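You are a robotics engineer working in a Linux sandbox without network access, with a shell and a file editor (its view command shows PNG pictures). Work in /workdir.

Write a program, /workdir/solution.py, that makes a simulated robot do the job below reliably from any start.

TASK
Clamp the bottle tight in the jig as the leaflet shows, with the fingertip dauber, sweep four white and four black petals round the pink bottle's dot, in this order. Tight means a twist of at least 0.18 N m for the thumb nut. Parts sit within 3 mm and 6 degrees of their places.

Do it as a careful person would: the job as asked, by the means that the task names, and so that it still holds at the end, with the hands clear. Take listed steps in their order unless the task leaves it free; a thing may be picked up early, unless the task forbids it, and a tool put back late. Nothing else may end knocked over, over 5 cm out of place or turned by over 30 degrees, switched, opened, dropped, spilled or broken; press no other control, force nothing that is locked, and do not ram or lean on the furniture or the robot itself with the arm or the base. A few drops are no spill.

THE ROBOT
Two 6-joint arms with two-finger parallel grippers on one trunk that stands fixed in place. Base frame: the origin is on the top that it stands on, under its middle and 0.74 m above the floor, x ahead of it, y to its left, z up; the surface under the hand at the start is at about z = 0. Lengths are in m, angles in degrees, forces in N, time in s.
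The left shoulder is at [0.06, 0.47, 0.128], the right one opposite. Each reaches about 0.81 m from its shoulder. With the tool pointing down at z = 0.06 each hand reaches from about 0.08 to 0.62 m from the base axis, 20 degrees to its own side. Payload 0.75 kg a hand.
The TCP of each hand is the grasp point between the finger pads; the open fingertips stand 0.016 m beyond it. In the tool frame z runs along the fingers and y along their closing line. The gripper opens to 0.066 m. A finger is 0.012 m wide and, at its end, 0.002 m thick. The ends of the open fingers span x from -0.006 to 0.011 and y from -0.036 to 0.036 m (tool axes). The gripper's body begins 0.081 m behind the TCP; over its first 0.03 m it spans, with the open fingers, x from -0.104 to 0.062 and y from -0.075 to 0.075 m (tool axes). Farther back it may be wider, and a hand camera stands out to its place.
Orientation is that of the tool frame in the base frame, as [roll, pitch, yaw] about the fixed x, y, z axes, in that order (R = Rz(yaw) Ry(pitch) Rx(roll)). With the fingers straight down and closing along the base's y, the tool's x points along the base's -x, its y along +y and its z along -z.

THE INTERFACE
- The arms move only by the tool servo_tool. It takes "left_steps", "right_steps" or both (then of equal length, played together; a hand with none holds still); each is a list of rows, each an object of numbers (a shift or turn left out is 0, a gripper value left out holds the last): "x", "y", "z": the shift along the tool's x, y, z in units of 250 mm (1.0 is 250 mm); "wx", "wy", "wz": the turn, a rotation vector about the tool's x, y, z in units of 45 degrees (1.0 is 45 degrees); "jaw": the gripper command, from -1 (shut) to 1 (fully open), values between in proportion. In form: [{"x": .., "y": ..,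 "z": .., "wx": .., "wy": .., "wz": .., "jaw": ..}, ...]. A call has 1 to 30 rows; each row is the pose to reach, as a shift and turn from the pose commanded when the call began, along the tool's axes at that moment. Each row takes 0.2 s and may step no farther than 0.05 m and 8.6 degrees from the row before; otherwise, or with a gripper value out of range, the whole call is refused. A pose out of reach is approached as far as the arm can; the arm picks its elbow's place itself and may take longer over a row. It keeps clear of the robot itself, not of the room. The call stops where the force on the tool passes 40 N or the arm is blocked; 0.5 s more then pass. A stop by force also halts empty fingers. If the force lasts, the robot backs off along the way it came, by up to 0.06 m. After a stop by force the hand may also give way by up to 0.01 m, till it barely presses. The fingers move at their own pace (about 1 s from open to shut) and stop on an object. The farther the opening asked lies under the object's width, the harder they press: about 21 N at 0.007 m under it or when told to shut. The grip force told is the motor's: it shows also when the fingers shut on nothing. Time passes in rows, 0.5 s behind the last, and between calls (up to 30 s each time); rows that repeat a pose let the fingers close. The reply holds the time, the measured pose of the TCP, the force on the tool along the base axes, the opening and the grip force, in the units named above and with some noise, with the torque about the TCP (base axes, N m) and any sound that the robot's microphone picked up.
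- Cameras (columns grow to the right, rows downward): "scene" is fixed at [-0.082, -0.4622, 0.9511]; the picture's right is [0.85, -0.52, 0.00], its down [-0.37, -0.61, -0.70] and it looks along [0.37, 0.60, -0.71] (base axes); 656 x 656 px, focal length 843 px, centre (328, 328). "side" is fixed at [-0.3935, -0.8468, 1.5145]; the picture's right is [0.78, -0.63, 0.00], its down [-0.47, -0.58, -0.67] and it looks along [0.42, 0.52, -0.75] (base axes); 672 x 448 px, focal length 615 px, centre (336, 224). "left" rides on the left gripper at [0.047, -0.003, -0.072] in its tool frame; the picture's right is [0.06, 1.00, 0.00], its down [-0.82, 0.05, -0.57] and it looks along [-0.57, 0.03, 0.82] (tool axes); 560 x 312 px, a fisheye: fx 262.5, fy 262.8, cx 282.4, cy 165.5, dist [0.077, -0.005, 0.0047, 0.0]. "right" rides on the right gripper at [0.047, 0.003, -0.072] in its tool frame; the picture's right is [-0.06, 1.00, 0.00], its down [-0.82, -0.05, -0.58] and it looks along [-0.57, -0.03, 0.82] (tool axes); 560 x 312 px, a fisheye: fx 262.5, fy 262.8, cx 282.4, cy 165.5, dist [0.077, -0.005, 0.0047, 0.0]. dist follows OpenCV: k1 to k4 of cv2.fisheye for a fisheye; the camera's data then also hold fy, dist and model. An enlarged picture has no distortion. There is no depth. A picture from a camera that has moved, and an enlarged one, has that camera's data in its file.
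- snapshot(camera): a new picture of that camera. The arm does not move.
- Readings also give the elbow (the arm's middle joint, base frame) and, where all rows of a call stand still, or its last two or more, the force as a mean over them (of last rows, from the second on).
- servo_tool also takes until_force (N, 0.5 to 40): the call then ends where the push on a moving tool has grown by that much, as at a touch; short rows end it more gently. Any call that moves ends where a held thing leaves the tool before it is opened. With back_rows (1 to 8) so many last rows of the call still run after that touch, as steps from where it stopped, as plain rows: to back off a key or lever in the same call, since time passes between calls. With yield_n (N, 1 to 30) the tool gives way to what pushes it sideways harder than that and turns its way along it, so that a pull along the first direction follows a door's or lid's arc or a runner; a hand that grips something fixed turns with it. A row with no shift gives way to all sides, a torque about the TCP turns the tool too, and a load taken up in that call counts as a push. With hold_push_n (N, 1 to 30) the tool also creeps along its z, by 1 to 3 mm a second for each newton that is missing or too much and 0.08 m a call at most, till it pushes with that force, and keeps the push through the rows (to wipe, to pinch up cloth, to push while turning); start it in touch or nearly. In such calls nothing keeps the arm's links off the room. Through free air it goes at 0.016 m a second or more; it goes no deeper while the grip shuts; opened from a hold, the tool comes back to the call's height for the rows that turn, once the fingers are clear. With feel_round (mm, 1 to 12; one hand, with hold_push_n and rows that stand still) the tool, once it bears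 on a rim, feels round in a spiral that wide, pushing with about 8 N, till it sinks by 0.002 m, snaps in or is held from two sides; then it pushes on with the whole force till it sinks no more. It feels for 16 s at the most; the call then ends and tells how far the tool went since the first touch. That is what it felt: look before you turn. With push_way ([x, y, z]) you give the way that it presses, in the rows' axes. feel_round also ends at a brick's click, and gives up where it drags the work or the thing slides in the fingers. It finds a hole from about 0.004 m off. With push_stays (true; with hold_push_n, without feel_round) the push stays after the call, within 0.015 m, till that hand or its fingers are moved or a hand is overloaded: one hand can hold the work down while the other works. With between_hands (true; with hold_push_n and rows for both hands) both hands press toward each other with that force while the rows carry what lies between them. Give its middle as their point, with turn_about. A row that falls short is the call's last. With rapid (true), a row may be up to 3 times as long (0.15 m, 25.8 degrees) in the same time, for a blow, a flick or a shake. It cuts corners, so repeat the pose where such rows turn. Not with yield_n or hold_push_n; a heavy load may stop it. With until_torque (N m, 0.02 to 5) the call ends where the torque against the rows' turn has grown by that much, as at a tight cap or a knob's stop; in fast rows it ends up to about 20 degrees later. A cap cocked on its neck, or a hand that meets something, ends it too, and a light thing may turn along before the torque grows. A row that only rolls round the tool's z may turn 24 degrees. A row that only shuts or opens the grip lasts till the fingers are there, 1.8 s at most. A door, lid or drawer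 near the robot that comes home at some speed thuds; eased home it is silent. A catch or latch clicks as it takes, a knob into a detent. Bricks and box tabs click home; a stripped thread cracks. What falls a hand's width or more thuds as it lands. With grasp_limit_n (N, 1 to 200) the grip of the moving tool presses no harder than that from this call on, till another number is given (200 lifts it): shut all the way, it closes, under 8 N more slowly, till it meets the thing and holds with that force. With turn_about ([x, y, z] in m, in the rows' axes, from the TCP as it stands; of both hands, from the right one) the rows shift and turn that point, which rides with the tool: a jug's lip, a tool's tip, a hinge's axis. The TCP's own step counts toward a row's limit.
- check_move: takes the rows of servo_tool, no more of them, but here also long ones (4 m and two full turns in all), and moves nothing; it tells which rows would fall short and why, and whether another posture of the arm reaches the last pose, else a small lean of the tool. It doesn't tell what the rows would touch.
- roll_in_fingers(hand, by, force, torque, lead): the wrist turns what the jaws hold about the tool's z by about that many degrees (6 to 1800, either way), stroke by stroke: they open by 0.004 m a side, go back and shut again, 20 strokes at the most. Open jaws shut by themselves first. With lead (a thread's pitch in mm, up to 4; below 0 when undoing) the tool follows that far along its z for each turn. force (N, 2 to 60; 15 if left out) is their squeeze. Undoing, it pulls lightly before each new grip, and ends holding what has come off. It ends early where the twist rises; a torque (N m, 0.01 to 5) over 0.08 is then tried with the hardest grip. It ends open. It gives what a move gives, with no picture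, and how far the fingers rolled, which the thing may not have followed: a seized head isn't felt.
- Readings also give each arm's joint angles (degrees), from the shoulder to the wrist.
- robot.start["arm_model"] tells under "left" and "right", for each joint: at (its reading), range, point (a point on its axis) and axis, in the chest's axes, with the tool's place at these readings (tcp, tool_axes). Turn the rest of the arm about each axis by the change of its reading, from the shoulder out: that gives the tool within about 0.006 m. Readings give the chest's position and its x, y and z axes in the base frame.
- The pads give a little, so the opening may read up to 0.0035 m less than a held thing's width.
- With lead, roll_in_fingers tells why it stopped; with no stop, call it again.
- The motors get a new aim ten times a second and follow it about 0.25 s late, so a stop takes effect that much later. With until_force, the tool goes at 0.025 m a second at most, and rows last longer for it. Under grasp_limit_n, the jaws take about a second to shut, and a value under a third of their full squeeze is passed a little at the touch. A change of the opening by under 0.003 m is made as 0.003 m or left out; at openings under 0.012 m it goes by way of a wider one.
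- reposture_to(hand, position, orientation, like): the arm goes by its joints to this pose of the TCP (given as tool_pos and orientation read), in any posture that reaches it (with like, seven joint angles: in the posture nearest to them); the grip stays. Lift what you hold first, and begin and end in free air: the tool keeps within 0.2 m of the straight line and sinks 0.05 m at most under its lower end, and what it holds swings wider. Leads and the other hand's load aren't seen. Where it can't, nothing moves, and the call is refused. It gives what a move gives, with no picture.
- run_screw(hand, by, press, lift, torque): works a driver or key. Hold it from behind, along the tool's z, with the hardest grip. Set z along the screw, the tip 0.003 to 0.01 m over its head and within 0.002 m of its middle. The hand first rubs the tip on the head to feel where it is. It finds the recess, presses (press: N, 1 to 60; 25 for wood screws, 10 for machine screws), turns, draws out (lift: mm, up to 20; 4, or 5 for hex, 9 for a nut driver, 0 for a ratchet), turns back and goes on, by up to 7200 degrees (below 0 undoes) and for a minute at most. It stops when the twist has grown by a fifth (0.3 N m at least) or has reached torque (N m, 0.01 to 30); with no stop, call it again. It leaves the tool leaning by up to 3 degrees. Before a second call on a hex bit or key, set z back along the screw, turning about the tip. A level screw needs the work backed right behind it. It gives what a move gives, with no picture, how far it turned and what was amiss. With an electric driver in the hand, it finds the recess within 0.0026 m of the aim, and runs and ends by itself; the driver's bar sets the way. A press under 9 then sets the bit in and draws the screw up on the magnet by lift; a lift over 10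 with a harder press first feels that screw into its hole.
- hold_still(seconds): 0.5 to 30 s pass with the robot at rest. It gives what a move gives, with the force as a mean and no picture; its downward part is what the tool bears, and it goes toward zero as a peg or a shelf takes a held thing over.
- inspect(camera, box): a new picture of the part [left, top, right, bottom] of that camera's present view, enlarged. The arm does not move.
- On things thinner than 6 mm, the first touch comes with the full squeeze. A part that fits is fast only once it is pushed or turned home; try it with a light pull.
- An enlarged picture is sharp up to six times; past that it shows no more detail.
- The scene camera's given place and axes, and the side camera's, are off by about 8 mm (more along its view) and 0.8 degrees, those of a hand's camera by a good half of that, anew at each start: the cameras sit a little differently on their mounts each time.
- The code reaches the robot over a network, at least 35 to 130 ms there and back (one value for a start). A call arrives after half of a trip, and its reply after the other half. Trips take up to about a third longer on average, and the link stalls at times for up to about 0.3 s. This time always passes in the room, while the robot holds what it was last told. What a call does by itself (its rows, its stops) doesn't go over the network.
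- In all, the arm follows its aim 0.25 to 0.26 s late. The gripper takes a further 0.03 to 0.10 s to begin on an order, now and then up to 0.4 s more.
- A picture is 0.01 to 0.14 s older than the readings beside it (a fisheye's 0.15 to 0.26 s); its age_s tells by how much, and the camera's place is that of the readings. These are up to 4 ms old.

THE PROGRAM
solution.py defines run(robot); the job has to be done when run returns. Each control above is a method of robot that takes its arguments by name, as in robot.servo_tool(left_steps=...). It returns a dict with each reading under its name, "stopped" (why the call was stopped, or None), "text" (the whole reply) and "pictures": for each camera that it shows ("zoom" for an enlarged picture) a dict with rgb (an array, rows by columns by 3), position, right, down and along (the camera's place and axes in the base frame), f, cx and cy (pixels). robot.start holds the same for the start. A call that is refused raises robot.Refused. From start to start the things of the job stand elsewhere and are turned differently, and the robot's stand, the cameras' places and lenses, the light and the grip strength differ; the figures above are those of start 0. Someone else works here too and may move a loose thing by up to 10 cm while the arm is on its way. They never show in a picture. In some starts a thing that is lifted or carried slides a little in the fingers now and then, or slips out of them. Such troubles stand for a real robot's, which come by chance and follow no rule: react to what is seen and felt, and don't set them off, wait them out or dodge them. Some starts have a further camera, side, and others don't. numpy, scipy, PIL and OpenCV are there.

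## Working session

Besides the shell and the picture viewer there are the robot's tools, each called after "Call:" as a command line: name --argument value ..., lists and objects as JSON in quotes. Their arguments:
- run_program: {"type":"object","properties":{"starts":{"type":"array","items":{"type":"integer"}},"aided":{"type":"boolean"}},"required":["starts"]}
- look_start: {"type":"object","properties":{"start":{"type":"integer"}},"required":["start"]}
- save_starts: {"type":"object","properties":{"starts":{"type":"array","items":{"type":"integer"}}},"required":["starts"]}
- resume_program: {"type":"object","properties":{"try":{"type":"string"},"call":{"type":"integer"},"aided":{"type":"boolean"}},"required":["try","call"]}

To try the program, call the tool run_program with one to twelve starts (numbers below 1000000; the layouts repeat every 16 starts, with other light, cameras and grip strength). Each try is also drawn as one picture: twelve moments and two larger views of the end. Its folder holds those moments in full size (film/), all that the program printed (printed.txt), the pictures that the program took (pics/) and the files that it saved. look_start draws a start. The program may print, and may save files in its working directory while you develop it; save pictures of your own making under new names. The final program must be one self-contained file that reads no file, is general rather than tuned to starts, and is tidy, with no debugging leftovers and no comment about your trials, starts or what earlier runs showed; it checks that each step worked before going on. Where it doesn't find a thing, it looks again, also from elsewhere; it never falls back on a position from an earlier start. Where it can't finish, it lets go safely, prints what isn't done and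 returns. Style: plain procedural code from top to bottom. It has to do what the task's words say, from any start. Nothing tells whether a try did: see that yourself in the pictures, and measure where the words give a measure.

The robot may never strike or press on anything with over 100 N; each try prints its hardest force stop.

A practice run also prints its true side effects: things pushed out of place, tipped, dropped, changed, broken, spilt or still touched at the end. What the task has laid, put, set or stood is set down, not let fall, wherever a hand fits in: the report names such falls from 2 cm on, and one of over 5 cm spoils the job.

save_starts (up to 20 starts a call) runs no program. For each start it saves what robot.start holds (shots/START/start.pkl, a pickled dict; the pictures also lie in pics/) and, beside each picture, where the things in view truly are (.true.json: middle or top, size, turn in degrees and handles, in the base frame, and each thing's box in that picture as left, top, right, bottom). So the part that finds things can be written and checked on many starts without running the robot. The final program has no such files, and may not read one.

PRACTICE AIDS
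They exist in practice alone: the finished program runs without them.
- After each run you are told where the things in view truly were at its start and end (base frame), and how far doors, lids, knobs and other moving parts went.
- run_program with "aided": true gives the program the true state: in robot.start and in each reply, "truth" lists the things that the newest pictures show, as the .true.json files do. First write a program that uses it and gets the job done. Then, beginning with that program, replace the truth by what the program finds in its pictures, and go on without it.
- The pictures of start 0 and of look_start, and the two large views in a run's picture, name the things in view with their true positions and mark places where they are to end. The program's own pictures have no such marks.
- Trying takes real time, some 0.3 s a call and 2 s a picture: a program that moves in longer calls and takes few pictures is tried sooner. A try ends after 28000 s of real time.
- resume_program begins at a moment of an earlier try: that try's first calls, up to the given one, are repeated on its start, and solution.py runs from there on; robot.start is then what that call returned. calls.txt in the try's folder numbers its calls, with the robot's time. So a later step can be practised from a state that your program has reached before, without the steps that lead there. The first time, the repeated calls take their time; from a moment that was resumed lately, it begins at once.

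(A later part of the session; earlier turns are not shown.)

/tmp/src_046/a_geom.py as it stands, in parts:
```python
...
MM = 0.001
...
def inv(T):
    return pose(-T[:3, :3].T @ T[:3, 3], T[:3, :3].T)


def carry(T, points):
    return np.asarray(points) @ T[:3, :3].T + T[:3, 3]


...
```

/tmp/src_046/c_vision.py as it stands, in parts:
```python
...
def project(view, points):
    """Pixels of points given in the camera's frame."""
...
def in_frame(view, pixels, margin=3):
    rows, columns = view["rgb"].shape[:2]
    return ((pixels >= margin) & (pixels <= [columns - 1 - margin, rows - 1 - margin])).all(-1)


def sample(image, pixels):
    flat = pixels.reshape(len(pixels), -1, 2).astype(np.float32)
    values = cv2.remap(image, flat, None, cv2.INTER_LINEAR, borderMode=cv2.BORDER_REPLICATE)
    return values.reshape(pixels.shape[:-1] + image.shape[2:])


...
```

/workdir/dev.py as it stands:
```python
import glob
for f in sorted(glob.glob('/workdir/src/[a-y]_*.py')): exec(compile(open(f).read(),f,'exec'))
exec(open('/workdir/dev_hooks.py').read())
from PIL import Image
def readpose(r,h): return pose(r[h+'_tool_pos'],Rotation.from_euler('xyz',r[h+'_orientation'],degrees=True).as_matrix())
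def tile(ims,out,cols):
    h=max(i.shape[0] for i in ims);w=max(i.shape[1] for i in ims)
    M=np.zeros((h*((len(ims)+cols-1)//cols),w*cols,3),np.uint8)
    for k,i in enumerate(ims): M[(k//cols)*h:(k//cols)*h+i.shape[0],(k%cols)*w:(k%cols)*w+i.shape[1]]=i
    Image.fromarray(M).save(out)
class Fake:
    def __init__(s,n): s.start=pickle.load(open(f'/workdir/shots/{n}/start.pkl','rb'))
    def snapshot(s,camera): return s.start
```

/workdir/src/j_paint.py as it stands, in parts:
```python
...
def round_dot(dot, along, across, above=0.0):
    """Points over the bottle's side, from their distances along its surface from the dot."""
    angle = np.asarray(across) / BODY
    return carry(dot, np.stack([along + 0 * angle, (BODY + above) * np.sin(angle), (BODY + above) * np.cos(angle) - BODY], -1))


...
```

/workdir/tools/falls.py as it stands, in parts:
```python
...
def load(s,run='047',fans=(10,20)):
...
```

```bash
cd /workdir; cat src/c_vision.py; cat dev_hooks.py; cat tools/common.py; cat /tmp/x2.py; cat /tmp/t2.py; cat tools/ed.py
```

```text
# ---------------------------------------------------------------- pictures and edge fitting

def prepare(picture):
    """A picture's lens data, with a smoothed copy in which edges count by their contrast."""
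    view = dict(picture)
    view["image"] = cv2.GaussianBlur(np.log(picture["rgb"].astype(np.float32) + 20), (0, 0), 0.7)
    view["told"] = pose(picture["position"],
                        Rotation.from_matrix(np.c_[picture["right"], picture["down"], picture["along"]]).as_matrix())
    view["camera"], view["open"] = view["told"], np.ones(picture["rgb"].shape[:2], np.uint8)
    return view


def project(view, points):
    """Pixels of points given in the camera's frame."""
    x, y, z = points[..., 0], points[..., 1], points[..., 2]
    if view.get("model") == "fisheye":
        r = np.maximum(np.hypot(x, y), 1e-9)
        angle = np.minimum(np.arctan2(r, z), 1.5)
        scale = angle * np.polyval(np.r_[view["dist"][::-1], 1], angle ** 2) / r
    else:
        scale = 1 / np.maximum(z, 1e-3)
    return np.stack([view["cx"] + view["f"] * x * scale, view["cy"] + view.get("fy", view["f"]) * y * scale], -1)


def rays(view, pixels):
    """Unit directions of pixels in the camera's frame."""
    xy = (np.asarray(pixels, float) - [view["cx"], view["cy"]]) / [view["f"], view.get("fy", view["f"])]
    if view.get("model") != "fisheye":
        return unit(np.concatenate([xy, np.ones_like(xy[..., :1])], -1))
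    table = np.linspace(0, 1.5, 300)
    angle = np.interp(np.linalg.norm(xy, axis=-1, keepdims=True),
                      table * np.polyval(np.r_[view["dist"][::-1], 1], table ** 2), table)
    return np.concatenate([unit(xy) * np.sin(angle), np.cos(angle)], -1)


def on_level(view, camera, pixels, z):
    """Where the rays through these pixels meet the level plane at height z."""
    ways = rays(view, pixels) @ camera[:3, :3].T
    return camera[:3, 3] + ways * (z - camera[2, 3]) / np.minimum(ways[..., 2:], -1e-3)


def in_frame(view, pixels, margin=3):
    rows, columns = view["rgb"].shape[:2]
    return ((pixels >= margin) & (pixels <= [columns - 1 - margin, rows - 1 - margin])).all(-1)


def sample(image, pixels):
    flat = pixels.reshape(len(pixels), -1, 2).astype(np.float32)
    values = cv2.remap(image, flat, None, cv2.INTER_LINEAR, borderMode=cv2.BORDER_REPLICATE)
    return values.reshape(pixels.shape[:-1] + image.shape[2:])


def hidden(eye, points, things):
    """Which points lie behind a solid of these things, seen from the eye."""
    covered = np.zeros(len(points), bool)
    for thing in things:
        back = inv(thing["pose"])
        start, ends = carry(back, eye), carry(back, points)
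        for body in thing["shape"]["solids"]:
            planes = body["planes"]
            gap = planes[:, :3] @ start + planes[:, 3]
            rate = (ends - start) @ planes[:, :3].T
            crossing = -gap / np.where(np.abs(rate) < 1e-12, 1e-12, rate)
            enter = np.where(rate < 0, crossing, 0).max(1)
            leave = np.where(rate >= 0, crossing, 1).min(1)
            covered |= enter < leave
    return covered


def outline(thing, eye):
    """Points and directions, in the thing's frame, of its edges and of its round parts' contours."""
    eye = carry(inv(thing["pose"]), eye)
    rows = [thing["shape"]["edges"]]
    for origin, axis, s, r, slope in thing["shape"]["lathes"]:
        along = (eye - origin) @ axis
        across = eye - origin - along * axis
        toward, aside = unit(across), np.cross(axis, unit(across))
        cosine = (r + slope * (along - s)) / max(np.linalg.norm(across), 1e-6)
        seen = np.abs(cosine) < 0.95
        for side in (1, -1):
            out = np.outer(cosine[seen], toward) + side * np.outer(np.sqrt(1 - cosine[seen] ** 2), aside)
            points = origin + np.outer(s[seen], axis) + r[seen, None] * out
            rows.append(np.c_[points, unit(np.cross(out - np.outer(slope[seen], axis), eye - points))])
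    return np.concatenate(rows)


def traces(view, relative, edges):
    """Pixels and unit normals of edge points; relative is their thing's pose in the camera's frame."""
    points = carry(relative, edges[:, :3])
    pixels = project(view, points)
    along = project(view, points + 1e-4 * edges[:, 3:] @ relative[:3, :3].T) - pixels
    return pixels, unit(along[:, ::-1] * [1, -1])


def visible_edges(view, camera, thing, blockers):
    edges = outline(thing, camera[:3, 3])
    points = carry(thing["pose"], edges[:, :3])
    sight = unit(points - camera[:3, 3])
    keep = in_frame(view, project(view, carry(inv(camera), points))) & (sight @ camera[:3, 2] > 0.3)
    keep &= np.abs((sight * (edges[:, 3:] @ thing["pose"][:3, :3].T)).sum(1)) < 0.995
    edges, points = edges[keep], points[keep]
    return edges[~hidden(camera[:3, 3], points, [thing] + [b for b in blockers if b is not thing])]


def tinted(colours, tint):
    """How surely, from 0 to 1, these logarithmic colours are of a tint."""
    return np.clip(0.5 + (colours @ np.float32(tint[0]) - tint[1]) / 0.12, 0, 1)


def nearest_steps(view, pixels, normals, reach, tint=None):
    """For each point, the distance along its normal to the likeliest colour step, and its strength.

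    With a tint, steps that have it on one side are preferred.
    """
    offsets = np.arange(-reach - 1.5, reach + 1.6, 0.5)
    tangents = normals[:, ::-1] * [1, -1]
    lines = pixels[:, None] + offsets[:, None] * normals[:, None]
    profile = sum(sample(view["image"], lines + k * tangents[:, None]) for k in (-2, -1, 0, 1, 2)) / 5
    slope = np.linalg.norm(profile[:, 4:] - profile[:, :-4], axis=-1)
    middle, before, after = slope[:, 1:-1], slope[:, :-2], slope[:, 2:]
    places = offsets[3:-3] + 0.25 * (after - before) / np.maximum(2 * middle - before - after, 1e-6)
    peaks = (middle >= before) & (middle > after)
    merit = np.where(peaks, np.sqrt(np.minimum(middle, 0.8)) * np.exp(-0.5 * (offsets[3:-3] / (0.8 * reach)) ** 2), 0)
    if tint:
        own = tinted(profile, tint)
        merit *= 0.25 + 0.75 * np.maximum(own[:, :-6], own[:, 6:])
    best = merit.argmax(1)[:, None]
    strength = np.take_along_axis(np.where(peaks, middle, 0), best, 1)[:, 0]
    return np.where(strength > 0, np.take_along_axis(places, best, 1)[:, 0], 0), strength


def edge_rates(view, relative, edges, normals):
    """How far the edge points move along their normals as their thing shifts and turns in its own frame."""
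    points = carry(relative, edges[:, :3])
    base = project(view, points)
    push = np.stack([((project(view, points + 1e-5 * axis) - base) * normals).sum(1) / 1e-5
                     for axis in relative[:3, :3].T], 1)
    return np.c_[push, np.cross(edges[:, :3], push)]


def transfer(T):
    """Carries a small shift and turn from the frame at T to the frame that T is given in."""
    A = np.zeros((6, 6))
    A[:3, :3] = A[3:, 3:] = T[:3, :3]
    A[:3, 3:] = np.cross(T[:3, 3], T[:3, :3].T).T
    return A


def fit(views, camera, things, blockers=(), doubt=None, reaches=(8, 5, 3, 2, 2)):
    """Moves the camera and the things until the things' edges lie on the pictures' colour steps.

    The views share one camera. doubt is the covariance of its pose (None: it is fixed); a thing's
    "doubt" tells how far it may be from its "guess". Each thing gets a new "pose", its "match"
    (the share of its edges that were found) and their "count". Returns the camera's pose.
    """
    first, size = camera, 6 * (len(things) + 1)
    finest = min(view["f"] for view in views)
    for reach in reaches:
        found = []
        for view in views:
            span = min(reach * (view["f"] / finest if reach > 2 else 1), 30)
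            for k, thing in enumerate(things):
                edges = visible_edges(view, camera, thing, list(things) + list(blockers))
                if len(edges):
                    pixels, normals = traces(view, inv(camera) @ thing["pose"], edges)
                    offsets, strength = nearest_steps(view, pixels, normals, span, thing["shape"]["tint"])
                    crowding = np.minimum(1, view["f"] / 400) if len(views) > 1 else 1
                    found.append((view, k, edges, normals, pixels + offsets[:, None] * normals,
                                  crowding * np.clip((strength - 0.04) / 0.15, 0, 1), span))
        for _ in range(3):
            H, g = np.zeros((size, size)), np.zeros(size)
            H[:6, :6] = np.linalg.inv(np.eye(6) * 1e-14 + (0 if doubt is None else doubt))
            g[:6] = -H[:6, :6] @ to_vector(inv(first) @ camera)
            for k, thing in enumerate(things):
                own = slice(6 * k + 6, 6 * k + 12)
                H[own, own] = np.linalg.inv(np.eye(6) * 1e-14 + thing["doubt"])
                g[own] = -H[own, own] @ to_vector(inv(thing["guess"]) @ thing["pose"])
                thing["count"], thing["hits"] = 0, 0
            for view, k, edges, normals, targets, trust, span in found:
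                relative = inv(camera) @ things[k]["pose"]
                miss = ((targets - project(view, carry(relative, edges[:, :3]))) * normals).sum(1)
                scale = max(0.35 * span, 0.7)
                weight = trust / (1 + (miss / scale) ** 2) ** 2 / (2 * scale) ** 2
                J = np.zeros((len(edges), size))
                J[:, 6 * k + 6:6 * k + 12] = edge_rates(view, relative, edges, normals)
                J[:, :6] = -J[:, 6 * k + 6:6 * k + 12] @ transfer(inv(relative))
                H += J.T @ (J * weight[:, None])
                g += J.T @ (weight * miss)
                things[k]["count"] += len(edges)
                things[k]["hits"] += ((trust > 0.1) & (np.abs(miss) < 1.2 + 0.0008 * view["f"])).sum()
            step = np.linalg.solve(H, g)
            camera = camera @ from_vector(step[:6])
            for k, thing in enumerate(things):
                thing["pose"] = thing["pose"] @ from_vector(step[6 * k + 6:6 * k + 12])
    for thing in things:
        thing["match"] = thing["hits"] / max(thing["count"], 1)
    views[0]["doubt"] = np.linalg.inv(H)[:6, :6]
    return camera


def edge_maps(view, slack):
    """For eight edge directions, how strong an edge of that direction lies within slack pixels."""
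    dx, dy = (cv2.Sobel(view["image"], cv2.CV_32F, *order) / 4 for order in ((1, 0), (0, 1)))
    total = np.sqrt((dx ** 2 + dy ** 2).sum(-1)) + 1e-6
    disc = cv2.getStructuringElement(cv2.MORPH_ELLIPSE, (2 * slack + 1, 2 * slack + 1))
    maps = []
    for angle in np.arange(8) * np.pi / 8:
        part = np.linalg.norm(dx * np.cos(angle) + dy * np.sin(angle), axis=-1) / total
        strength = (np.clip((total - 0.06) / 0.25, 0, 1) * part ** 10).astype(np.float32)
        maps.append(cv2.GaussianBlur(cv2.dilate(strength, disc), (0, 0), 0.5 * slack + 0.3))
    return np.stack(maps)


def agreement(view, maps, relatives, edges):
    """Mean edge strength under a thing's edges, for many poses of it in the camera's frame."""
    points = np.einsum("kij,nj->kni", relatives[:, :3, :3], edges[:, :3]) + relatives[:, None, :3, 3]
    pixels = project(view, points)
    along = project(view, points + 1e-3 * np.einsum("kij,nj->kni", relatives[:, :3, :3], edges[:, 3:])) - pixels
    bins = np.round(np.arctan2(-along[..., 0], along[..., 1]) * 8 / np.pi).astype(int) % 8
    inside = in_frame(view, pixels, 1)
    u, v = np.round(np.where(inside[..., None], pixels, 0)).astype(int).transpose(2, 0, 1)
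    return np.where(inside, maps[bins, v, u], 0.15).mean(1)


def scatter(T, covariance, count, rng):
    """Poses drawn at random round T, with this covariance in T's own frame."""
    steps = rng.multivariate_normal(np.zeros(6), covariance, count, method="eigh")
    moves = np.tile(np.eye(4), (count, 1, 1))
    moves[:, :3, :3], moves[:, :3, 3] = Rotation.from_rotvec(steps[:, 3:]).as_matrix(), steps[:, :3]
    return T @ moves


def climb(first, covariance, merit, count):
    """The pose of the highest merit round a first one, by ever narrower random tries; merit gets them and a slack."""
    rng, seeds = np.random.default_rng(0), first[None]
    for slack, narrowing in ((5, 1.1), (3, 0.35), (2, 0.15), (1, 0.06)):
        tries = np.concatenate([seeds] + [scatter(T, covariance * narrowing ** 2, count // len(seeds), rng)
                                          for T in seeds])
        seeds = tries[np.argsort(-merit(tries, slack))[:12]]
    return seeds[0]


def search(view, camera, thing, blockers, covariance, count=2500):
    """The pose of a thing that suits the picture's edges best, within a covariance round its pose."""
    edges = visible_edges(view, camera, thing, blockers)
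    if len(edges) < 10:
        return thing["pose"]
    edges, precision = edges[::1 + len(edges) // 160], np.linalg.inv(covariance + np.eye(6) * 1e-10)

    def merit(tries, slack):
        away = inv(thing["pose"]) @ tries
        away = np.c_[away[:, :3, 3], Rotation.from_matrix(away[:, :3, :3]).as_rotvec()]
        return agreement(view, edge_maps(view, slack), inv(camera) @ tries, edges) - 0.002 * ((away @ precision) * away).sum(1)

    return climb(thing["pose"], covariance, merit, count)


def placed(shape, T, mm=0.0, degrees=0.0, pivot=np.eye(4)):
    """A thing of this shape, believed to be at T within so many millimetres and degrees, in the axes of its pivot."""
    A = transfer(pivot)
    return {"shape": shape, "pose": T, "guess": T, "doubt": A @ np.diag(spread(np.array(mm), np.array(degrees)) ** 2) @ A.T}


def locate(view, camera, guesses, blockers):
    """Searches a picture for a thing within ever wider doubts, until it is plainly found.

    Each guess is the thing with one such doubt. Returns the one whose fit explains the most edges.
    """
    best, most = guesses[0], 0
    for thing in guesses:
        wide = np.trace(thing["doubt"][3:, 3:]) > (9 * DEG) ** 2 or np.trace(thing["doubt"][:3, :3]) > (15 * MM) ** 2
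        thing["pose"] = search(view, camera, thing, blockers, thing["doubt"], 4000 if wide else 1000)
        fit([view], camera, [thing], blockers, reaches=(4, 3, 2, 2))
        if thing["count"] <= 20:
            thing["match"] = 0.0
        elif 2 * thing["hits"] - thing["count"] > 1.1 * most:
            best, most = thing, 2 * thing["hits"] - thing["count"]
        if len(guesses) > 1 and guesses[0]["match"] <= 0.87: debug("      located %.2f of %d" % (thing["match"], thing["count"]))  # debug
        if best["match"] > 0.87:
            break
    return best

import pickle
np.set_printoptions(precision=2,suppress=True,linewidth=200)
TRACE=[];RECORDS=[];KEPT=[0]
import builtins,os
def print(*a,flush=True):
    if os.getcwd()=='/workdir': return builtins.print(*a,flush=True)
    with open('log.txt','a') as f: builtins.print(*a,file=f)
def debug(*a): print(*a)
def show(v): return np.r_[v[:3]/MM,v[3:]/DEG]
def gap(A,B): return show(to_vector(inv(A)@B))
def draw(view,camera,things,blockers=(),scale=2,col=(255,0,0)):
    im=cv2.resize(view['rgb'],None,fx=scale,fy=scale,interpolation=cv2.INTER_CUBIC)
    for t in things:
        e=visible_edges(view,camera,t,list(things)+list(blockers))
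        if not len(e): continue
        px,n=traces(view,inv(camera)@t['pose'],e)
        o,s=nearest_steps(view,px,n,2,t["shape"].get("tint"))
        for p,oo,ss in zip((px+0.5)*scale-0.5,o,s):
            cv2.circle(im,(int(round(p[0]*16)),int(round(p[1]*16))),12,(0,255,0) if abs(oo)<1.2 and ss>0.055 else col,-1,cv2.LINE_AA,4)
    return im
def keep(name,view,camera,things,blockers=()):
    KEPT[0]+=1
    cv2.imwrite('k%03d_%s.jpg'%(KEPT[0],name),draw(view,camera,things,blockers,2 if view.get('model')=='fisheye' else 1)[...,::-1])
    print('   [k%03d]'%KEPT[0])
def record(name,arm,view,**more):
    RECORDS.append(dict(name=name,side=arm['side'],view={k:x for k,x in view.items() if k not in("image","tones","open","blockers")},tool=hand_pose(arm),mount=arm['mount'],angles=arm['angles'],read=arm['read'],opening=arm['opening'],errors=arm['errors'],**more))
def dump():
    pickle.dump(RECORDS,open('records.pkl','wb'));np.savetxt('trace.txt',np.array(TRACE),'%.2f')
class Counter:
    def __init__(s,r): s.r=r; s.n=0; s.start=r.start; s.Refused=r.Refused
    def __getattr__(s,k):
        f=getattr(s.r,k)
        def g(**kw):
            s.n+=1; return f(**kw)
        return g
def save_state(name,robot,**state):
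    def strip(o):
        return {k:(None if k in('robot','reply') else v) for k,v in o.items()} if isinstance(o,dict) and 'robot' in o else o
    pickle.dump({'n':robot.n,**{k:strip(v) for k,v in state.items()}},open('state_%s.pkl'%name,'wb'))
    print('STATE',name,'after call',robot.n,flush=True)
def load_state(path,robot):
    st=pickle.load(open(path,'rb'));kinds={k['name']:k for k in(SADDLE,STOP,REST,BOTTLE,BAR,NUT,HOLDER,HANDLE)}
    robot.n=st.get('n',273)
    for v in st.values():
        if isinstance(v,dict) and 'robot' in v: v['robot']=robot;note(v,robot.hold_still(seconds=0.5))
    for p in st['room']['parts']:
        p['kind']=kinds.get(p['kind']['name'],p['kind']);p['shape']=p['kind']['shape']
    return st
def refresh(room):
    room['jig']['shape']=jig_shape()
    for f in room['fixtures']+room['walls']: f['shape'].setdefault('tint',None)
STATE={}
def mark(step,arguments,attempt):
    robot=STATE['robot'];k=STATE['k']=STATE.get('k',0)+1
    name=step.__name__+''.join(' '+(a['name'] if isinstance(a,dict) and 'name' in a else str(a) if isinstance(a,(str,int,float)) or (isinstance(a,tuple) and not isinstance(a[0],tuple)) else '') for a in arguments)
    print('=====',k,name,'attempt',attempt,'call',robot.n,'t',max(STATE[s]['reply']['t'] for s in('left','right')))
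    def strip(o): return {k:(None if k in('robot','reply') else v) for k,v in o.items()}
    pickle.dump({'n':robot.n,'left':strip(STATE['left']),'right':strip(STATE['right']),'room':STATE['room']},open('state_%02d.pkl'%k,'wb'))
def finish(robot):
    print('===== END call',robot.n,'t',max(STATE[s]['reply']['t'] for s in('left','right')));dump()
def resume(robot,path):
    robot=Counter(robot);st=pickle.load(open(path,'rb'))
    kinds={(k['name'],len(k['skin'])):k for k in(SADDLE,STOP,REST,BOTTLE,BAR,NUT,HOLDER,HANDLE,DAUBER)}
    robot.n=st['n']
    for s in('left','right'): st[s]['robot']=robot
    reply=robot.hold_still(seconds=0.5)
    for s in('left','right'): note(st[s],reply)
    for p in st['room']['parts']:
        p['kind']=kinds.get((p['kind']['name'],len(p['kind']['skin'])),NUT);p['shape']=p['kind']['shape']
    for t in [st['room']['jig']]: t.setdefault('doubt',np.zeros((6,6)))
    STATE.update(robot=robot,left=st['left'],right=st['right'],room=st['room'])
    return robot,st['left'],st['right'],st['room']

NAMES={'bottle saddle':SADDLE,'end stop':STOP,'neck rest':REST,'clamp bar':BAR,'thumb nut':NUT,'pink bottle':BOTTLE}
TRUE_JIG=shift(0.275,0.11)
def truth_room(robot,room):
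    F=room['jig']['pose']@inv(TRUE_JIG)
    room['parts']=[]
    for t in robot.start['truth']:
        if t['name'] in NAMES:
            k=NAMES[t['name']]
            T=shift(t['centre'][0],t['centre'][1],t['foot_top_z'][0])@turn('z',t['yaw']+90) if k is not BOTTLE else shift(*t['centre'])@turn('z',-90)
            room['parts'].append({**placed(k['shape'],F@T),'kind':k})
    room['fixtures']=[room['jig'],placed(rack_shape(),F@shift(0.43,0.41))]
    room['walls']=[placed(shape([],[block((-600,900),(622,900),(-10,900)),block((-600,900),(575,900),(250,900)),solid([(x,y,z) for x,z in((530,0),(610,270),(900,0),(900,270)) for y in(-600,340)]),solid([(x,y,z) for x,z in((580,0),(630,270),(900,0),(900,270)) for y in(340,700)])]),F)]
def survey_views(arm,room):
    for bearing,radius,lean in((-2,0.27,25),(-22,0.27,25),(-42,0.27,25),(-62,0.27,25),(-82,0.27,25),(-50,0.42,10),(-28,0.42,10),(-5,0.40,10)):
        T=pose(arm['foot']+arm['errors'][10:]*MM)@turn('z',bearing)@shift(radius,0,0.25)@turn('y',lean)@DOWN
        travel(arm,room,T); record('survey',arm,snapshot(arm))
def where(room,T): return gap(room['jig']['pose'],T)
def truth(robot,name,camera='side'):
    if 'truth' not in robot.start: return
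    p=robot.snapshot(camera=camera if camera in robot.start['pictures'] else 'scene');print('   TRUTH',[(t['centre'],t['yaw'],t['tilt']) for t in p['truth'] if name in t['name'] and (name!='nut' or t['centre'][2]>.02)])

def tell(robot, label):
    out=[]
    for cam in ('scene','side','left','right'):
        if cam in robot.start['pictures']:
            out+= [t for t in robot.snapshot(camera=cam)['truth'] if not any(t['centre']==o['centre'] for o in out)]
    pickle.dump(out,open('truth_%s.pkl'%label,'wb'))
    for t in out:
        if 'leaf' not in t['name'] and 'rack' not in t['name']: print('   T',label,t['name'],t['centre'],t['yaw'],t['tilt'],t['foot_top_z'])

def drop(arm,rng,extra=8):
    way=np.r_[rng.uniform(-0.02,0.02,2),0.06]
    R=hand_pose(arm)[:3,:3]
    k=rng.integers(0,4)
    jaw=2*(arm['opening']+extra)/FULL_OPENING-1
    rows=[row(np.r_[R.T@way*(i+1)/6,0,0,0],min(jaw,1) if i>=k else None) for i in range(6)]
    z=carry(hand_pose(arm),cargo_of(arm))[:,2].min()
    arm['robot'].servo_tool(**{arm['side']+'_steps':rows})
    note(arm,arm['robot'].hold_still(seconds=1.0))
    print('DROP',arm['load']['kind']['name'],'from',z,'+',k)
    arm['load']['fitted']=True;arm['load']=None

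def run(robot):
    robot = Counter(robot)
    left, right = new_arm(robot, "left"), new_arm(robot, "right")
    room = {"jig": None, "racks": [], "parts": [], "walls": [], "paints": None, "dot": None}
    STATE.update(robot=robot, left=left, right=right, room=room)
    rng=np.random.default_rng(int(abs(robot.start['left_tool_pos'][0])*1e5))
    try:
        room["jig"] = find_jig(robot)
        survey(left, right, room)
        tell(robot,'before')
        arm=left
        for sort,seat in ((SADDLE,(0,-105,6)),(SADDLE,(0,-15,6)),(STOP,(0,-154,6)),(STOP,(0,154,6)),(REST,(0,90,18)),(BAR,(0,90,92)),(NUT,(36,90,113)),(NUT,(-36,90,113)),(BOTTLE,0)):
            try:
                mark(take,(sort,),0)
                if sort is BOTTLE:
                    b=loose(room,BOTTLE)[0]
                    grip = grip_pose(NECK_PINCH, 0, 45, CORNER)
                    set_opening(arm, FULL_OPENING, 4)
                    travel(arm, room, shift(z=0.08) @ b["pose"] @ grip)
                    for rise, mm in ((0.03, 6), (0.006, 3)):
                        view = snapshot(arm);sight_jig(arm, room, view);sight_part(arm, room, b, view, mm, mm / 2)
                        glide(arm, shift(z=rise) @ b["pose"] @ grip, 10)
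                    pinch_neck(arm, b, grip)
                    glide(arm, shift(z=0.06) @ b["pose"] @ shift(0.008) @ grip, 6)
                    drop(arm,rng,15)
                else:
                    take(arm,room,loose(room,sort),room['jig']['pose']@pose(np.array(seat)*MM))
                    drop(arm,rng,4)
            except Failed as f:
                print('Trouble:',f)
                if arm['load']: arm['load']['fitted']=True
                set_opening(arm,50,3);arm['load']=None
                glide(arm, hand_pose(arm) @ shift(z=-0.05), 8)
        mark(look_round,(),0)
        look_round(arm,room,DUTIES['left'][0]);look_round(arm,room,DUTIES['left'][0],10)
        go_home(arm,room)
        tell(robot,'left')
        arm=right
        find_tools(arm,room)
        take_dauber(arm,room)
        drop(arm,rng,4)
        mark(look_round,(),0)
        look_round(arm,room,FAR_FAN);look_round(arm,room,FAR_FAN,10)
        go_home(arm,room)
        tell(robot,'end')
    except Failed as f:
        print('Stopped',f)
    finally:
        finish(robot)
import sys;sys.path.insert(0,'/workdir/tools')
from falls import *
import time
LOG=[]
S.debug=lambda *a:LOG.append(' '.join(map(str,a)))
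SORTS=eval(sys.argv[1]);FANS=eval(sys.argv[2])
def test(s):
    out=[];tiles=[]
    arm,room,views,T=load(s,fans=FANS)
    for sort,count in ((STOP,2),(SADDLE,2),(REST,1),(BAR,1),(NUT,2)):
        del LOG[:];t=time.time()
        found=find_parts(arm,room,views,sort,count,sort in SORTS if False else any(sort is x for x in SORTS))
        room['parts']+=found
        if not any(sort is x for x in SORTS): continue
        out.append('%d %s %.0fs: %s'%(s,sort['name'],time.time()-t,'; '.join(against(room,p,T) for p in found)))
        out+=['        '+' '.join(a.split()[1:])+' '+' '.join(b.split()[-11:]) for a,b in zip(LOG[::2],LOG[1::2]) if float(b.split()[-1])>0.35]
        for part in found:
            v=max(views,key=lambda v:len(visible_edges(v,v['camera'],part,v['blockers']))/np.linalg.norm(v['camera'][:3,3]-part['pose'][:3,3]))
            px=project(v,carry(inv(v['camera'])@part['pose'],sort['skin'].mean(0)));im=draw(v,v['camera'],[part],v['blockers'],2)
            tiles.append(cv2.getRectSubPix(im,(200,200),tuple(map(float,px*2))))
    while len(tiles)<8: tiles.append(np.zeros((200,200,3),np.uint8))
    return out,np.hstack(tiles)
from multiprocessing import Pool
cv2.setNumThreads(1)
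res=Pool(2).map(test,eval(sys.argv[3]),1)
for o,_ in res: print('\n'.join(o))
cv2.imwrite('/tmp/m.png',np.vstack([t for _,t in res])[...,::-1])
class Ed:
    def __init__(s,p): s.p='/workdir/src/'+p;s.s=open(s.p).read()
    def rep(s,a,b,new):
        i=s.s.index(a);s.s=s.s[:i]+new+(s.s[s.s.index(b,i+1):] if b else '');s.save()
    def sub(s,a,b):
        assert s.s.count(a)==1,(s.s.count(a),a)
        s.s=s.s.replace(a,b);s.save()
    def add(s,t): s.s+=t;s.save()
    def save(s): open(s.p,'w').write(s.s)
```

```bash
cd /workdir; cat /tmp/t4.py; python3 /tmp/t4.py 2>&1 | cut -c1-200 | head -120
```

```text
import sys;sys.path.insert(0,'/workdir')
from solution import *
import re
out={}
for s in (16,17,18,19,20,21,22,24,25,27):
    d='runs/046_start%d/'%s
    R=[r for r in pickle.load(open(d+'records.pkl','rb')) if r['name']=='w']
    P=[l.split()[3:7] for l in open(d+'log.txt') if l.startswith('=====') and 'petal' in l]
    arm=pickle.load(open(d+'state_10.pkl','rb'))['right']
    def V(r):
        a=dict(arm,mount=r['mount'],opening=r['opening'],angles=r['angles'],read=r['read'],errors=r['errors'],load={'shape':DAUBER['shape']},grip=r['grip'])
        correct(a,r['tool']);return with_tones(a,prepare(r['view']))
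    for k,(paint,rad,a,b) in enumerate(P):
        before,after,dot=V(R[2*k]),V(R[2*k+1]),R[2*k]['dot']
        def change(distance, angles):
            line = round_dot(dot, distance * MM * np.cos(angles * DEG), distance * MM * np.sin(angles * DEG))[None]
            return shown_at(after, after["tones"], line)[0][0]
        c=change(float(rad),np.linspace(int(a),int(b),9))-np.median(change(32, np.arange(0, 360, 15)), 0)
        out.setdefault((paint,a,b),[]).append((s,c[:,1 if paint=='white' else 0]))
for k,v in out.items():
    print(k)
    for s,c in v: print('  ',s,c,'med %.2f max %.2f'%(np.median(c),c[1:8].max()))
('white', '-5', '95')
   16 [-0.14 -0.15 -0.15 -0.15 -0.14 -0.11 -0.12 -0.14 -0.14] med -0.14 max -0.11
   17 [-0.17 -0.17 -0.17 -0.17 -0.17 -0.17 -0.17 -0.17 -0.17] med -0.17 max -0.17
   18 [-0.16 -0.16 -0.17 -0.16 -0.17 -0.16 -0.16 -0.17 -0.17] med -0.16 max -0.16
   19 [-0.14 -0.15 -0.15 -0.14 -0.16 -0.17 -0.15 -0.15 -0.14] med -0.15 max -0.14
   20 [-0.14 -0.14 -0.14 -0.14 -0.14 -0.15 -0.14 -0.15 -0.14] med -0.14 max -0.14
   21 [-0.14 -0.14 -0.14 -0.14 -0.12 -0.09 -0.11 -0.13 -0.14] med -0.14 max -0.09
   22 [-0.14 -0.15 -0.15 -0.15 -0.15 -0.15 -0.15 -0.15 -0.15] med -0.15 max -0.15
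   24 [-0.14 -0.14 -0.14 -0.13 -0.13 -0.13 -0.13 -0.14 -0.14] med -0.14 max -0.13
   25 [-0.14 -0.15 -0.15 -0.14 -0.15 -0.15 -0.15 -0.15 -0.14] med -0.15 max -0.14
   27 [-0.14 -0.15 -0.15 -0.15 -0.15 -0.15 -0.15 -0.15 -0.15] med -0.15 max -0.15
('white', '185', '85')
   16 [-0.14 -0.14 -0.15 -0.15 -0.15 -0.15 -0.15 -0.15 -0.15] med -0.15 max -0.14
   17 [-0.04 -0.14 -0.17 -0.17 -0.17 -0.17 -0.17 -0.17 -0.17] med -0.17 max -0.14
   18 [-0.06 -0.14 -0.15 -0.14 -0.14 -0.15 -0.15 -0.15 -0.14] med -0.14 max -0.14
   19 [-0.14 -0.15 -0.15 -0.14 -0.13 -0.15 -0.15 -0.15 -0.15] med -0.15 max -0.13
   20 [-0.14 -0.14 -0.15 -0.14 -0.14 -0.15 -0.15 -0.15 -0.15] med -0.15 max -0.14
   21 [-0.06 -0.14 -0.14 -0.14 -0.14 -0.15 -0.15 -0.15 -0.15] med -0.14 max -0.14
   22 [-0.15 -0.15 -0.15 -0.15 -0.15 -0.15 -0.15 -0.15 -0.14] med -0.15 max -0.15
   24 [-0.14 -0.14 -0.14 -0.15 -0.13 -0.14 -0.14 -0.14 -0.13] med -0.14 max -0.13
   25 [-0.13 -0.13 -0.14 -0.15 -0.15 -0.15 -0.16 -0.15 -0.15] med -0.15 max -0.13
   27 [-0.15 -0.15 -0.15 -0.15 -0.15 -0.15 -0.13 -0.14 -0.15] med -0.15 max -0.13
('white', '5', '-95')
   16 [-0.14 -0.14 -0.14 -0.12 -0.06 -0.07 -0.1  -0.13 -0.12] med -0.12 max -0.06
   17 [-0.16 -0.15 -0.13 -0.04 -0.06 -0.09 -0.12 -0.14 -0.12] med -0.12 max -0.04
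   18 [-0.14 -0.14 -0.13 -0.04 -0.04 -0.06 -0.1  -0.12 -0.12] med -0.12 max -0.04
   19 [-0.14 -0.14 -0.14 -0.13 -0.03 -0.07 -0.1  -0.12 -0.13] med -0.13 max -0.03
   20 [-0.14 -0.15 -0.15 -0.13 -0.04 -0.08 -0.11 -0.14 -0.13] med -0.13 max -0.04
   21 [-0.15 -0.14 -0.14 -0.05 -0.05 -0.08 -0.11 -0.13 -0.13] med -0.13 max -0.05
   22 [-0.15 -0.15 -0.14 -0.13 -0.07 -0.07 -0.11 -0.13 -0.13] med -0.13 max -0.07
   24 [-0.14 -0.14 -0.14 -0.13 -0.03 -0.08 -0.1  -0.13 -0.12] med -0.13 max -0.03
   25 [-0.15 -0.15 -0.14 -0.01 -0.02 -0.09 -0.11 -0.14 -0.13] med -0.13 max -0.01
   27 [-0.14 -0.14 -0.14 -0.12 -0.03 -0.07 -0.1  -0.12 -0.13] med -0.12 max -0.03
('white', '175', '275')
   16 [-0.14 -0.14 -0.14 -0.14 -0.14 -0.14 -0.14 -0.14 -0.13] med -0.14 max -0.14
   17 [-0.13 -0.13 -0.14 -0.14 -0.15 -0.15 -0.15 -0.14 -0.14] med -0.14 max -0.13
   18 [-0.14 -0.14 -0.14 -0.14 -0.14 -0.14 -0.15 -0.14 -0.13] med -0.14 max -0.14
   19 [-0.14 -0.14 -0.14 -0.14 -0.14 -0.14 -0.14 -0.13 -0.13] med -0.14 max -0.13
   20 [-0.14 -0.14 -0.14 -0.15 -0.15 -0.15 -0.15 -0.14 -0.14] med -0.14 max -0.14
   21 [-0.13 -0.13 -0.14 -0.14 -0.14 -0.14 -0.14 -0.14 -0.14] med -0.14 max -0.13
   22 [-0.15 -0.14 -0.15 -0.15 -0.15 -0.15 -0.14 -0.15 -0.13] med -0.15 max -0.14
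   24 [-0.14 -0.14 -0.14 -0.14 -0.14 -0.15 -0.14 -0.14 -0.13] med -0.14 max -0.14
   25 [-0.13 -0.14 -0.14 -0.14 -0.15 -0.15 -0.15 -0.14 -0.14] med -0.14 max -0.14
   27 [-0.14 -0.14 -0.14 -0.14 -0.14 -0.15 -0.15 -0.14 -0.13] med -0.14 max -0.14
('black', '-50', '50')
   16 [0.14 0.2  0.11 0.07 0.03 0.02 0.13 0.24 0.3 ] med 0.13 max 0.24
   17 [0.18 0.03 0.06 0.09 0.14 0.15 0.21 0.22 0.23] med 0.15 max 0.22
   17 [0.12 0.02 0.04 0.08 0.12 0.13 0.19 0.21 0.22] med 0.12 max 0.21
   18 [ 0.02 -0.08  0.07  0.19  0.22  0.23  0.26  0.27  0.27] med 0.22 max 0.27
   19 [ 0.19  0.12  0.01 -0.   -0.01 -0.02  0.05  0.13  0.21] med 0.05 max 0.13
   20 [0.06 0.14 0.14 0.04 0.02 0.01 0.14 0.28 0.34] med 0.14 max 0.28
   21 [ 0.13 -0.07  0.02 -0.03 -0.06 -0.    0.15  0.26  0.29] med 0.02 max 0.26
   22 [ 0.15  0.14  0.03 -0.   -0.01  0.01  0.12  0.24  0.31] med 0.12 max 0.24
   24 [ 0.1   0.14  0.09 -0.    0.02  0.13  0.23  0.14  0.14] med 0.13 max 0.23
   25 [ 0.02 -0.06  0.04 -0.02 -0.03 -0.02  0.12  0.24  0.24] med 0.02 max 0.24
   27 [ 0.03  0.14  0.04 -0.02 -0.02 -0.02  0.09  0.24  0.35] med 0.04 max 0.24
('black', '130', '230')
   16 [ 0.04 -0.09 -0.17 -0.19 -0.2  -0.19 -0.19 -0.04  0.04] med -0.17 max -0.04
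   17 [ 0.04 -0.06 -0.11 -0.13 -0.16 -0.16 -0.15 -0.1  -0.01] med -0.11 max -0.06
   18 [ 0.01 -0.05 -0.11 -0.11 -0.18 -0.21 -0.17 -0.07  0.05] med -0.11 max -0.05
   19 [ 0.07 -0.1  -0.25 -0.2  -0.23 -0.22 -0.17  0.05  0.12] med -0.17 max 0.05
   20 [ 0.02 -0.12 -0.18 -0.18 -0.19 -0.2  -0.23 -0.14  0.  ] med -0.18 max -0.12
   21 [ 0.03 -0.15 -0.24 -0.23 -0.19 -0.19 -0.16  0.    0.07] med -0.16 max 0.00
   22 [ 0.12 -0.04 -0.12 -0.18 -0.23 -0.21 -0.17 -0.02  0.04] med -0.12 max -0.02
   24 [-0.22 -0.09 -0.14 -0.16 -0.18 -0.18 -0.18 -0.1   0.03] med -0.16 max -0.09
   25 [ 0.   -0.11 -0.13 -0.11 -0.08 -0.12 -0.15 -0.09  0.01] med -0.11 max -0.08
   27 [ 0.17 -0.03 -0.14 -0.19 -0.24 -0.21 -0.23 -0.15  0.01] med -0.15 max -0.03
('black', '140', '40')
   16 [-0.21 -0.2  -0.11 -0.05 -0.04  0.01  0.09  0.15  0.17] med -0.04 max 0.15
   17 [-0.14 -0.14 -0.1  -0.04 -0.04 -0.07 -0.01  0.01  0.08] med -0.04 max 0.01
   18 [-0.17 -0.27 -0.22 -0.11 -0.06  0.    0.07  0.12  0.17] med -0.06 max 0.12
   19 [-0.27 -0.39 -0.19 -0.04 -0.05  0.02  0.07  0.01 -0.06] med -0.05 max 0.07
   20 [-0.26 -0.32 -0.19 -0.04 -0.01  0.02  0.09  0.09  0.11] med -0.01 max 0.09
   21 [-0.35 -0.39 -0.28 -0.11 -0.07 -0.04  0.    0.06  0.08] med -0.07 max 0.06
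   22 [-0.13 -0.15 -0.05  0.01 -0.01  0.05  0.12  0.14  0.13] med 0.01 max 0.14
   24 [-0.24 -0.35 -0.21 -0.05 -0.04  0.    0.06  0.04  0.07] med -0.04 max 0.06
   25 [-0.25 -0.33 -0.25 -0.11 -0.06 -0.06  0.    0.02  0.07] med -0.06 max 0.02
   27 [-0.19  0.06  0.25  0.3   0.33  0.34  0.34  0.35  0.27] med 0.30 max 0.35
('black', '220', '320')
   16 [-0.32 -0.26 -0.19 -0.16 -0.15 -0.15 -0.12 -0.06  0.11] med -0.15 max -0.06
   17 [-0.42 -0.34 -0.26 -0.2  -0.19 -0.19 -0.19 -0.17 -0.17] med -0.19 max -0.17
   18 [-0.39 -0.29 -0.18 -0.13 -0.12 -0.14 -0.16 -0.18 -0.17] med -0.17 max -0.12
   19 [-0.22 -0.21 -0.13 -0.13 -0.17 -0.17 -0.12  0.01  0.12] med -0.13 max 0.01
   20 [-0.53 -0.34 -0.22 -0.19 -0.18 -0.18 -0.23 -0.42 -0.15] med -0.22 max -0.18
   21 [-0.36 -0.26 -0.18 -0.15 -0.14 -0.15 -0.16 -0.16 -0.17] med -0.16 max -0.14
   22 [-0.37 -0.29 -0.22 -0.19 -0.19 -0.18 -0.16 -0.11  0.03] med -0.19 max -0.11
   24 [-0.36 -0.27 -0.16 -0.14 -0.17 -0.17 -0.18 -0.21  0.02] med -0.17 max -0.14
   25 [-0.4  -0.23 -0.12 -0.1  -0.13 -0.16 -0.17 -0.38 -0.27] med -0.17 max -0.10
   27 [-0.37 -0.23 -0.18 -0.16 -0.14 -0.13 -0.1  -0.12  0.02] med -0.14 max -0.10
```

```bash
cd /workdir; python3 /tmp/t3.py 2>&1 | cut -c1-200 | grep -A12 black | head -60
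```

```text
('black', '-50', '50')
   16 [-0.03  0.02 -0.03 -0.1  -0.17 -0.19 -0.11 -0.06 -0.04] mean -0.12
   17 [ 0.    0.01  0.01  0.02  0.03  0.03  0.03 -0.01 -0.03] mean 0.02
   17 [-0.05 -0.03 -0.01 -0.02 -0.02 -0.01 -0.   -0.    0.01] mean -0.01
   18 [-0.13 -0.11 -0.06 -0.01 -0.    0.01  0.01 -0.01 -0.02] mean -0.01
   19 [-0.02 -0.01 -0.13 -0.19 -0.22 -0.24 -0.2  -0.13 -0.07] mean -0.20
   20 [-0.01  0.02  0.03 -0.1  -0.16 -0.17 -0.08 -0.01  0.03] mean -0.10
   21 [ 0.02 -0.   -0.02 -0.13 -0.2  -0.15 -0.03  0.01  0.02] mean -0.11
   22 [-0.01 -0.02 -0.13 -0.19 -0.23 -0.22 -0.13 -0.03  0.01] mean -0.18
   24 [-0.02  0.   -0.06 -0.19 -0.2  -0.08 -0.01 -0.11 -0.12] mean -0.11
   25 [ 0.    0.02 -0.02 -0.11 -0.16 -0.16 -0.09 -0.05 -0.08] mean -0.11
   27 [-0.   -0.   -0.12 -0.22 -0.27 -0.27 -0.17 -0.06 -0.01] mean -0.21
('black', '130', '230')
   16 [-0.18 -0.28 -0.35 -0.39 -0.4  -0.41 -0.41 -0.28 -0.19] mean -0.39
   17 [-0.19 -0.3  -0.35 -0.37 -0.41 -0.42 -0.39 -0.34 -0.24] mean -0.39
   18 [-0.2  -0.26 -0.32 -0.33 -0.39 -0.43 -0.36 -0.27 -0.18] mean -0.37
   19 [-0.17 -0.31 -0.44 -0.41 -0.41 -0.44 -0.36 -0.2  -0.12] mean -0.41
   20 [-0.26 -0.35 -0.4  -0.41 -0.41 -0.43 -0.43 -0.33 -0.21] mean -0.42
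   21 [-0.22 -0.36 -0.47 -0.45 -0.4  -0.42 -0.37 -0.23 -0.15] mean -0.42
   22 [-0.13 -0.22 -0.27 -0.34 -0.38 -0.39 -0.35 -0.26 -0.19] mean -0.35
   24 [-0.26 -0.29 -0.33 -0.36 -0.36 -0.4  -0.38 -0.29 -0.2 ] mean -0.37
   25 [-0.23 -0.36 -0.38 -0.37 -0.32 -0.37 -0.38 -0.29 -0.22] mean -0.36
   27 [-0.07 -0.18 -0.26 -0.32 -0.36 -0.37 -0.38 -0.32 -0.22] mean -0.34
('black', '140', '40')
   16 [-0.13 -0.25 -0.29 -0.3  -0.33 -0.28 -0.21 -0.14 -0.08] mean -0.28
   17 [-0.07 -0.18 -0.26 -0.27 -0.29 -0.33 -0.26 -0.22 -0.14] mean -0.28
   18 [-0.11 -0.25 -0.3  -0.31 -0.33 -0.27 -0.2  -0.14 -0.08] mean -0.28
   19 [-0.2  -0.47 -0.41 -0.34 -0.38 -0.31 -0.25 -0.22 -0.21] mean -0.34
   20 [-0.09 -0.33 -0.34 -0.3  -0.33 -0.31 -0.24 -0.21 -0.16] mean -0.30
   21 [-0.21 -0.42 -0.42 -0.35 -0.35 -0.32 -0.28 -0.22 -0.18] mean -0.34
   22 [-0.08 -0.26 -0.27 -0.27 -0.31 -0.26 -0.18 -0.16 -0.11] mean -0.26
   24 [-0.13 -0.1  -0.19 -0.26 -0.31 -0.29 -0.19 -0.07  0.01] mean -0.25
   25 [-0.1  -0.27 -0.33 -0.32 -0.31 -0.34 -0.26 -0.19 -0.13] mean -0.31
   27 [-0.1  -0.09 -0.05 -0.    0.02  0.03  0.03  0.04  0.03] mean 0.00
('black', '220', '320')
   16 [-0.32 -0.34 -0.35 -0.37 -0.4  -0.41 -0.34 -0.27 -0.12] mean -0.37
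   17 [-0.36 -0.37 -0.37 -0.36 -0.39 -0.41 -0.37 -0.31 -0.21] mean -0.38
   18 [-0.36 -0.38 -0.38 -0.37 -0.38 -0.38 -0.33 -0.22 -0.11] mean -0.37
   19 [-0.3  -0.36 -0.36 -0.38 -0.43 -0.41 -0.32 -0.21 -0.05] mean -0.38
   20 [-0.41 -0.37 -0.36 -0.38 -0.42 -0.43 -0.4  -0.49 -0.28] mean -0.40
   21 [-0.38 -0.35 -0.33 -0.34 -0.37 -0.39 -0.36 -0.32 -0.16] mean -0.36
   22 [-0.36 -0.37 -0.37 -0.4  -0.43 -0.4  -0.34 -0.28 -0.13] mean -0.39
   24 [-0.29 -0.32 -0.31 -0.34 -0.4  -0.4  -0.34 -0.28 -0.1 ] mean -0.36
   25 [-0.37 -0.32 -0.29 -0.32 -0.39 -0.43 -0.38 -0.45 -0.24] mean -0.36
   27 [-0.27 -0.29 -0.31 -0.35 -0.38 -0.34 -0.26 -0.19 -0.14] mean -0.33
```

```bash
cd /workdir; cat tools/unroll.py; ls runs | tail -22; cat /tmp/x3.py
```

```text
import sys
exec(open('/workdir/dev.py').read())
R=pickle.load(open(sys.argv[1]+'/records.pkl','rb'))
ims=[]
for r in R:
    if r['name']!=(sys.argv[2] if len(sys.argv)>2 else 'z'): continue
    v=r['view'];cam=r['tool']@r['mount'];dot=r['dot']
    a,b=np.meshgrid(np.arange(-30,30,.25)*MM,np.arange(-50,50,.25)*MM)
    px=project(v,carry(inv(cam),round_dot(dot,-b,-a)))
    im=sample(v['rgb'],px);im[~in_frame(v,px,0)]=0;im=im.copy()
    g=im.astype(float).mean(-1);m=(np.hypot(a,b)<.012);w=np.clip(np.percentile(g[m],85)*.8-g,0,None)*m
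    print(len(ims),(w*-b).sum()/w.sum()/MM,(w*-a).sum()/w.sum()/MM)
    for q in(10,19): cv2.circle(im,(120,200),q*4,(0,255,0),1,cv2.LINE_AA)
    ims.append(im)
tile(ims,'/tmp/m.png',5)
046_start17
046_start18
046_start19
046_start20
046_start21
046_start22
046_start23
046_start24
046_start25
046_start26
046_start27
047_start0
047_start1
047_start2
047_start3
047_start4
047_start5
047_start6
047_start9
048_start27
049_start27
050_start27

_creep=creep
def creep(arm, point, elbow=0.4):
    r=_creep(arm,point,elbow)
    T=hand_pose(arm)@arm['grip'];dot=STATE['room']['dot'];n=carry(inv(dot),ball(arm))+[0,0,BODY];n=dot[:3,:3]@unit(n*[0,1,1])
    print('      tilt',facing(arm,ball(arm))[:3,:3].T@T[:3,2]/DEG,'to normal %.1f'%(np.arccos(n@T[:3,2])/DEG),'F',arm['force'],'q',arm['angles'])
    return r
def run(robot):
    real=robot.hold_still
    class R:
        def __init__(s): s.start=robot.start;s.Refused=robot.Refused
        def hold_still(s,**k): return robot.start
        def __getattr__(s,k): return getattr(robot,k)
    robot2,left,right,room=resume(R(),'/workdir/runs/046_start27/state_28.pkl')
    try:
        for _ in range(3): print('SHOWS',paint_petal(right,room,'black',13.3,140,40))
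    except Failed as f: print('Stopped',f)
    finally: finish(robot2)
```

```bash
cd /workdir; cat > /tmp/t5.py <<'E'
import sys
exec(open('/workdir/dev.py').read())
ims=[]
for d in sys.argv[1:]:
    R=[r for r in pickle.load(open(d+'/records.pkl','rb')) if r['name']=='w']
    if not R: continue
    r=R[-1];v=r['view'];cam=r['tool']@r['mount'];dot=r['dot']
    a,b=np.meshgrid(np.arange(-28,28,.2)*MM,np.arange(-28,28,.2)*MM)
    px=project(v,carry(inv(cam),round_dot(dot,-b,-a)))
    im=sample(v['rgb'],px);im[~in_frame(v,px,0)]=0;im=im.copy()
    for q in(10,19): cv2.circle(im,(140,140),q*5,(0,255,0),1,cv2.LINE_AA)
    cv2.putText(im,d.split('/')[-1],(4,14),0,0.45,(0,0,255),1)
    ims.append(im)
tile(ims,'/tmp/m.png',5)
E
python3 /tmp/t5.py runs/046_start{16,17,18,19,20,21,22,24,25,27}; ls runs/046_start17 | grep -v '^k' | head -60; ls runs/046_start17/film
```

```text
calls.txt
film
film.png
log.txt
pics
printed.txt
records.pkl
solution.py
state_01.pkl
state_02.pkl
state_03.pkl
state_04.pkl
state_05.pkl
state_06.pkl
state_07.pkl
state_08.pkl
state_09.pkl
state_10.pkl
state_11.pkl
state_12.pkl
state_13.pkl
state_14.pkl
state_15.pkl
state_16.pkl
state_17.pkl
state_18.pkl
state_19.pkl
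state_20.pkl
state_21.pkl
state_22.pkl
state_23.pkl
state_24.pkl
state_25.pkl
state_26.pkl
state_27.pkl
state_28.pkl
state_29.pkl
state_30.pkl
state_31.pkl
trace.txt
00_0s.png
01_52s.png
02_101s.png
03_167s.png
04_290s.png
05_405s.png
06_626s.png
07_813s.png
08_1003s.png
09_1240s.png
10_1453s.png
11_1730s.png
```

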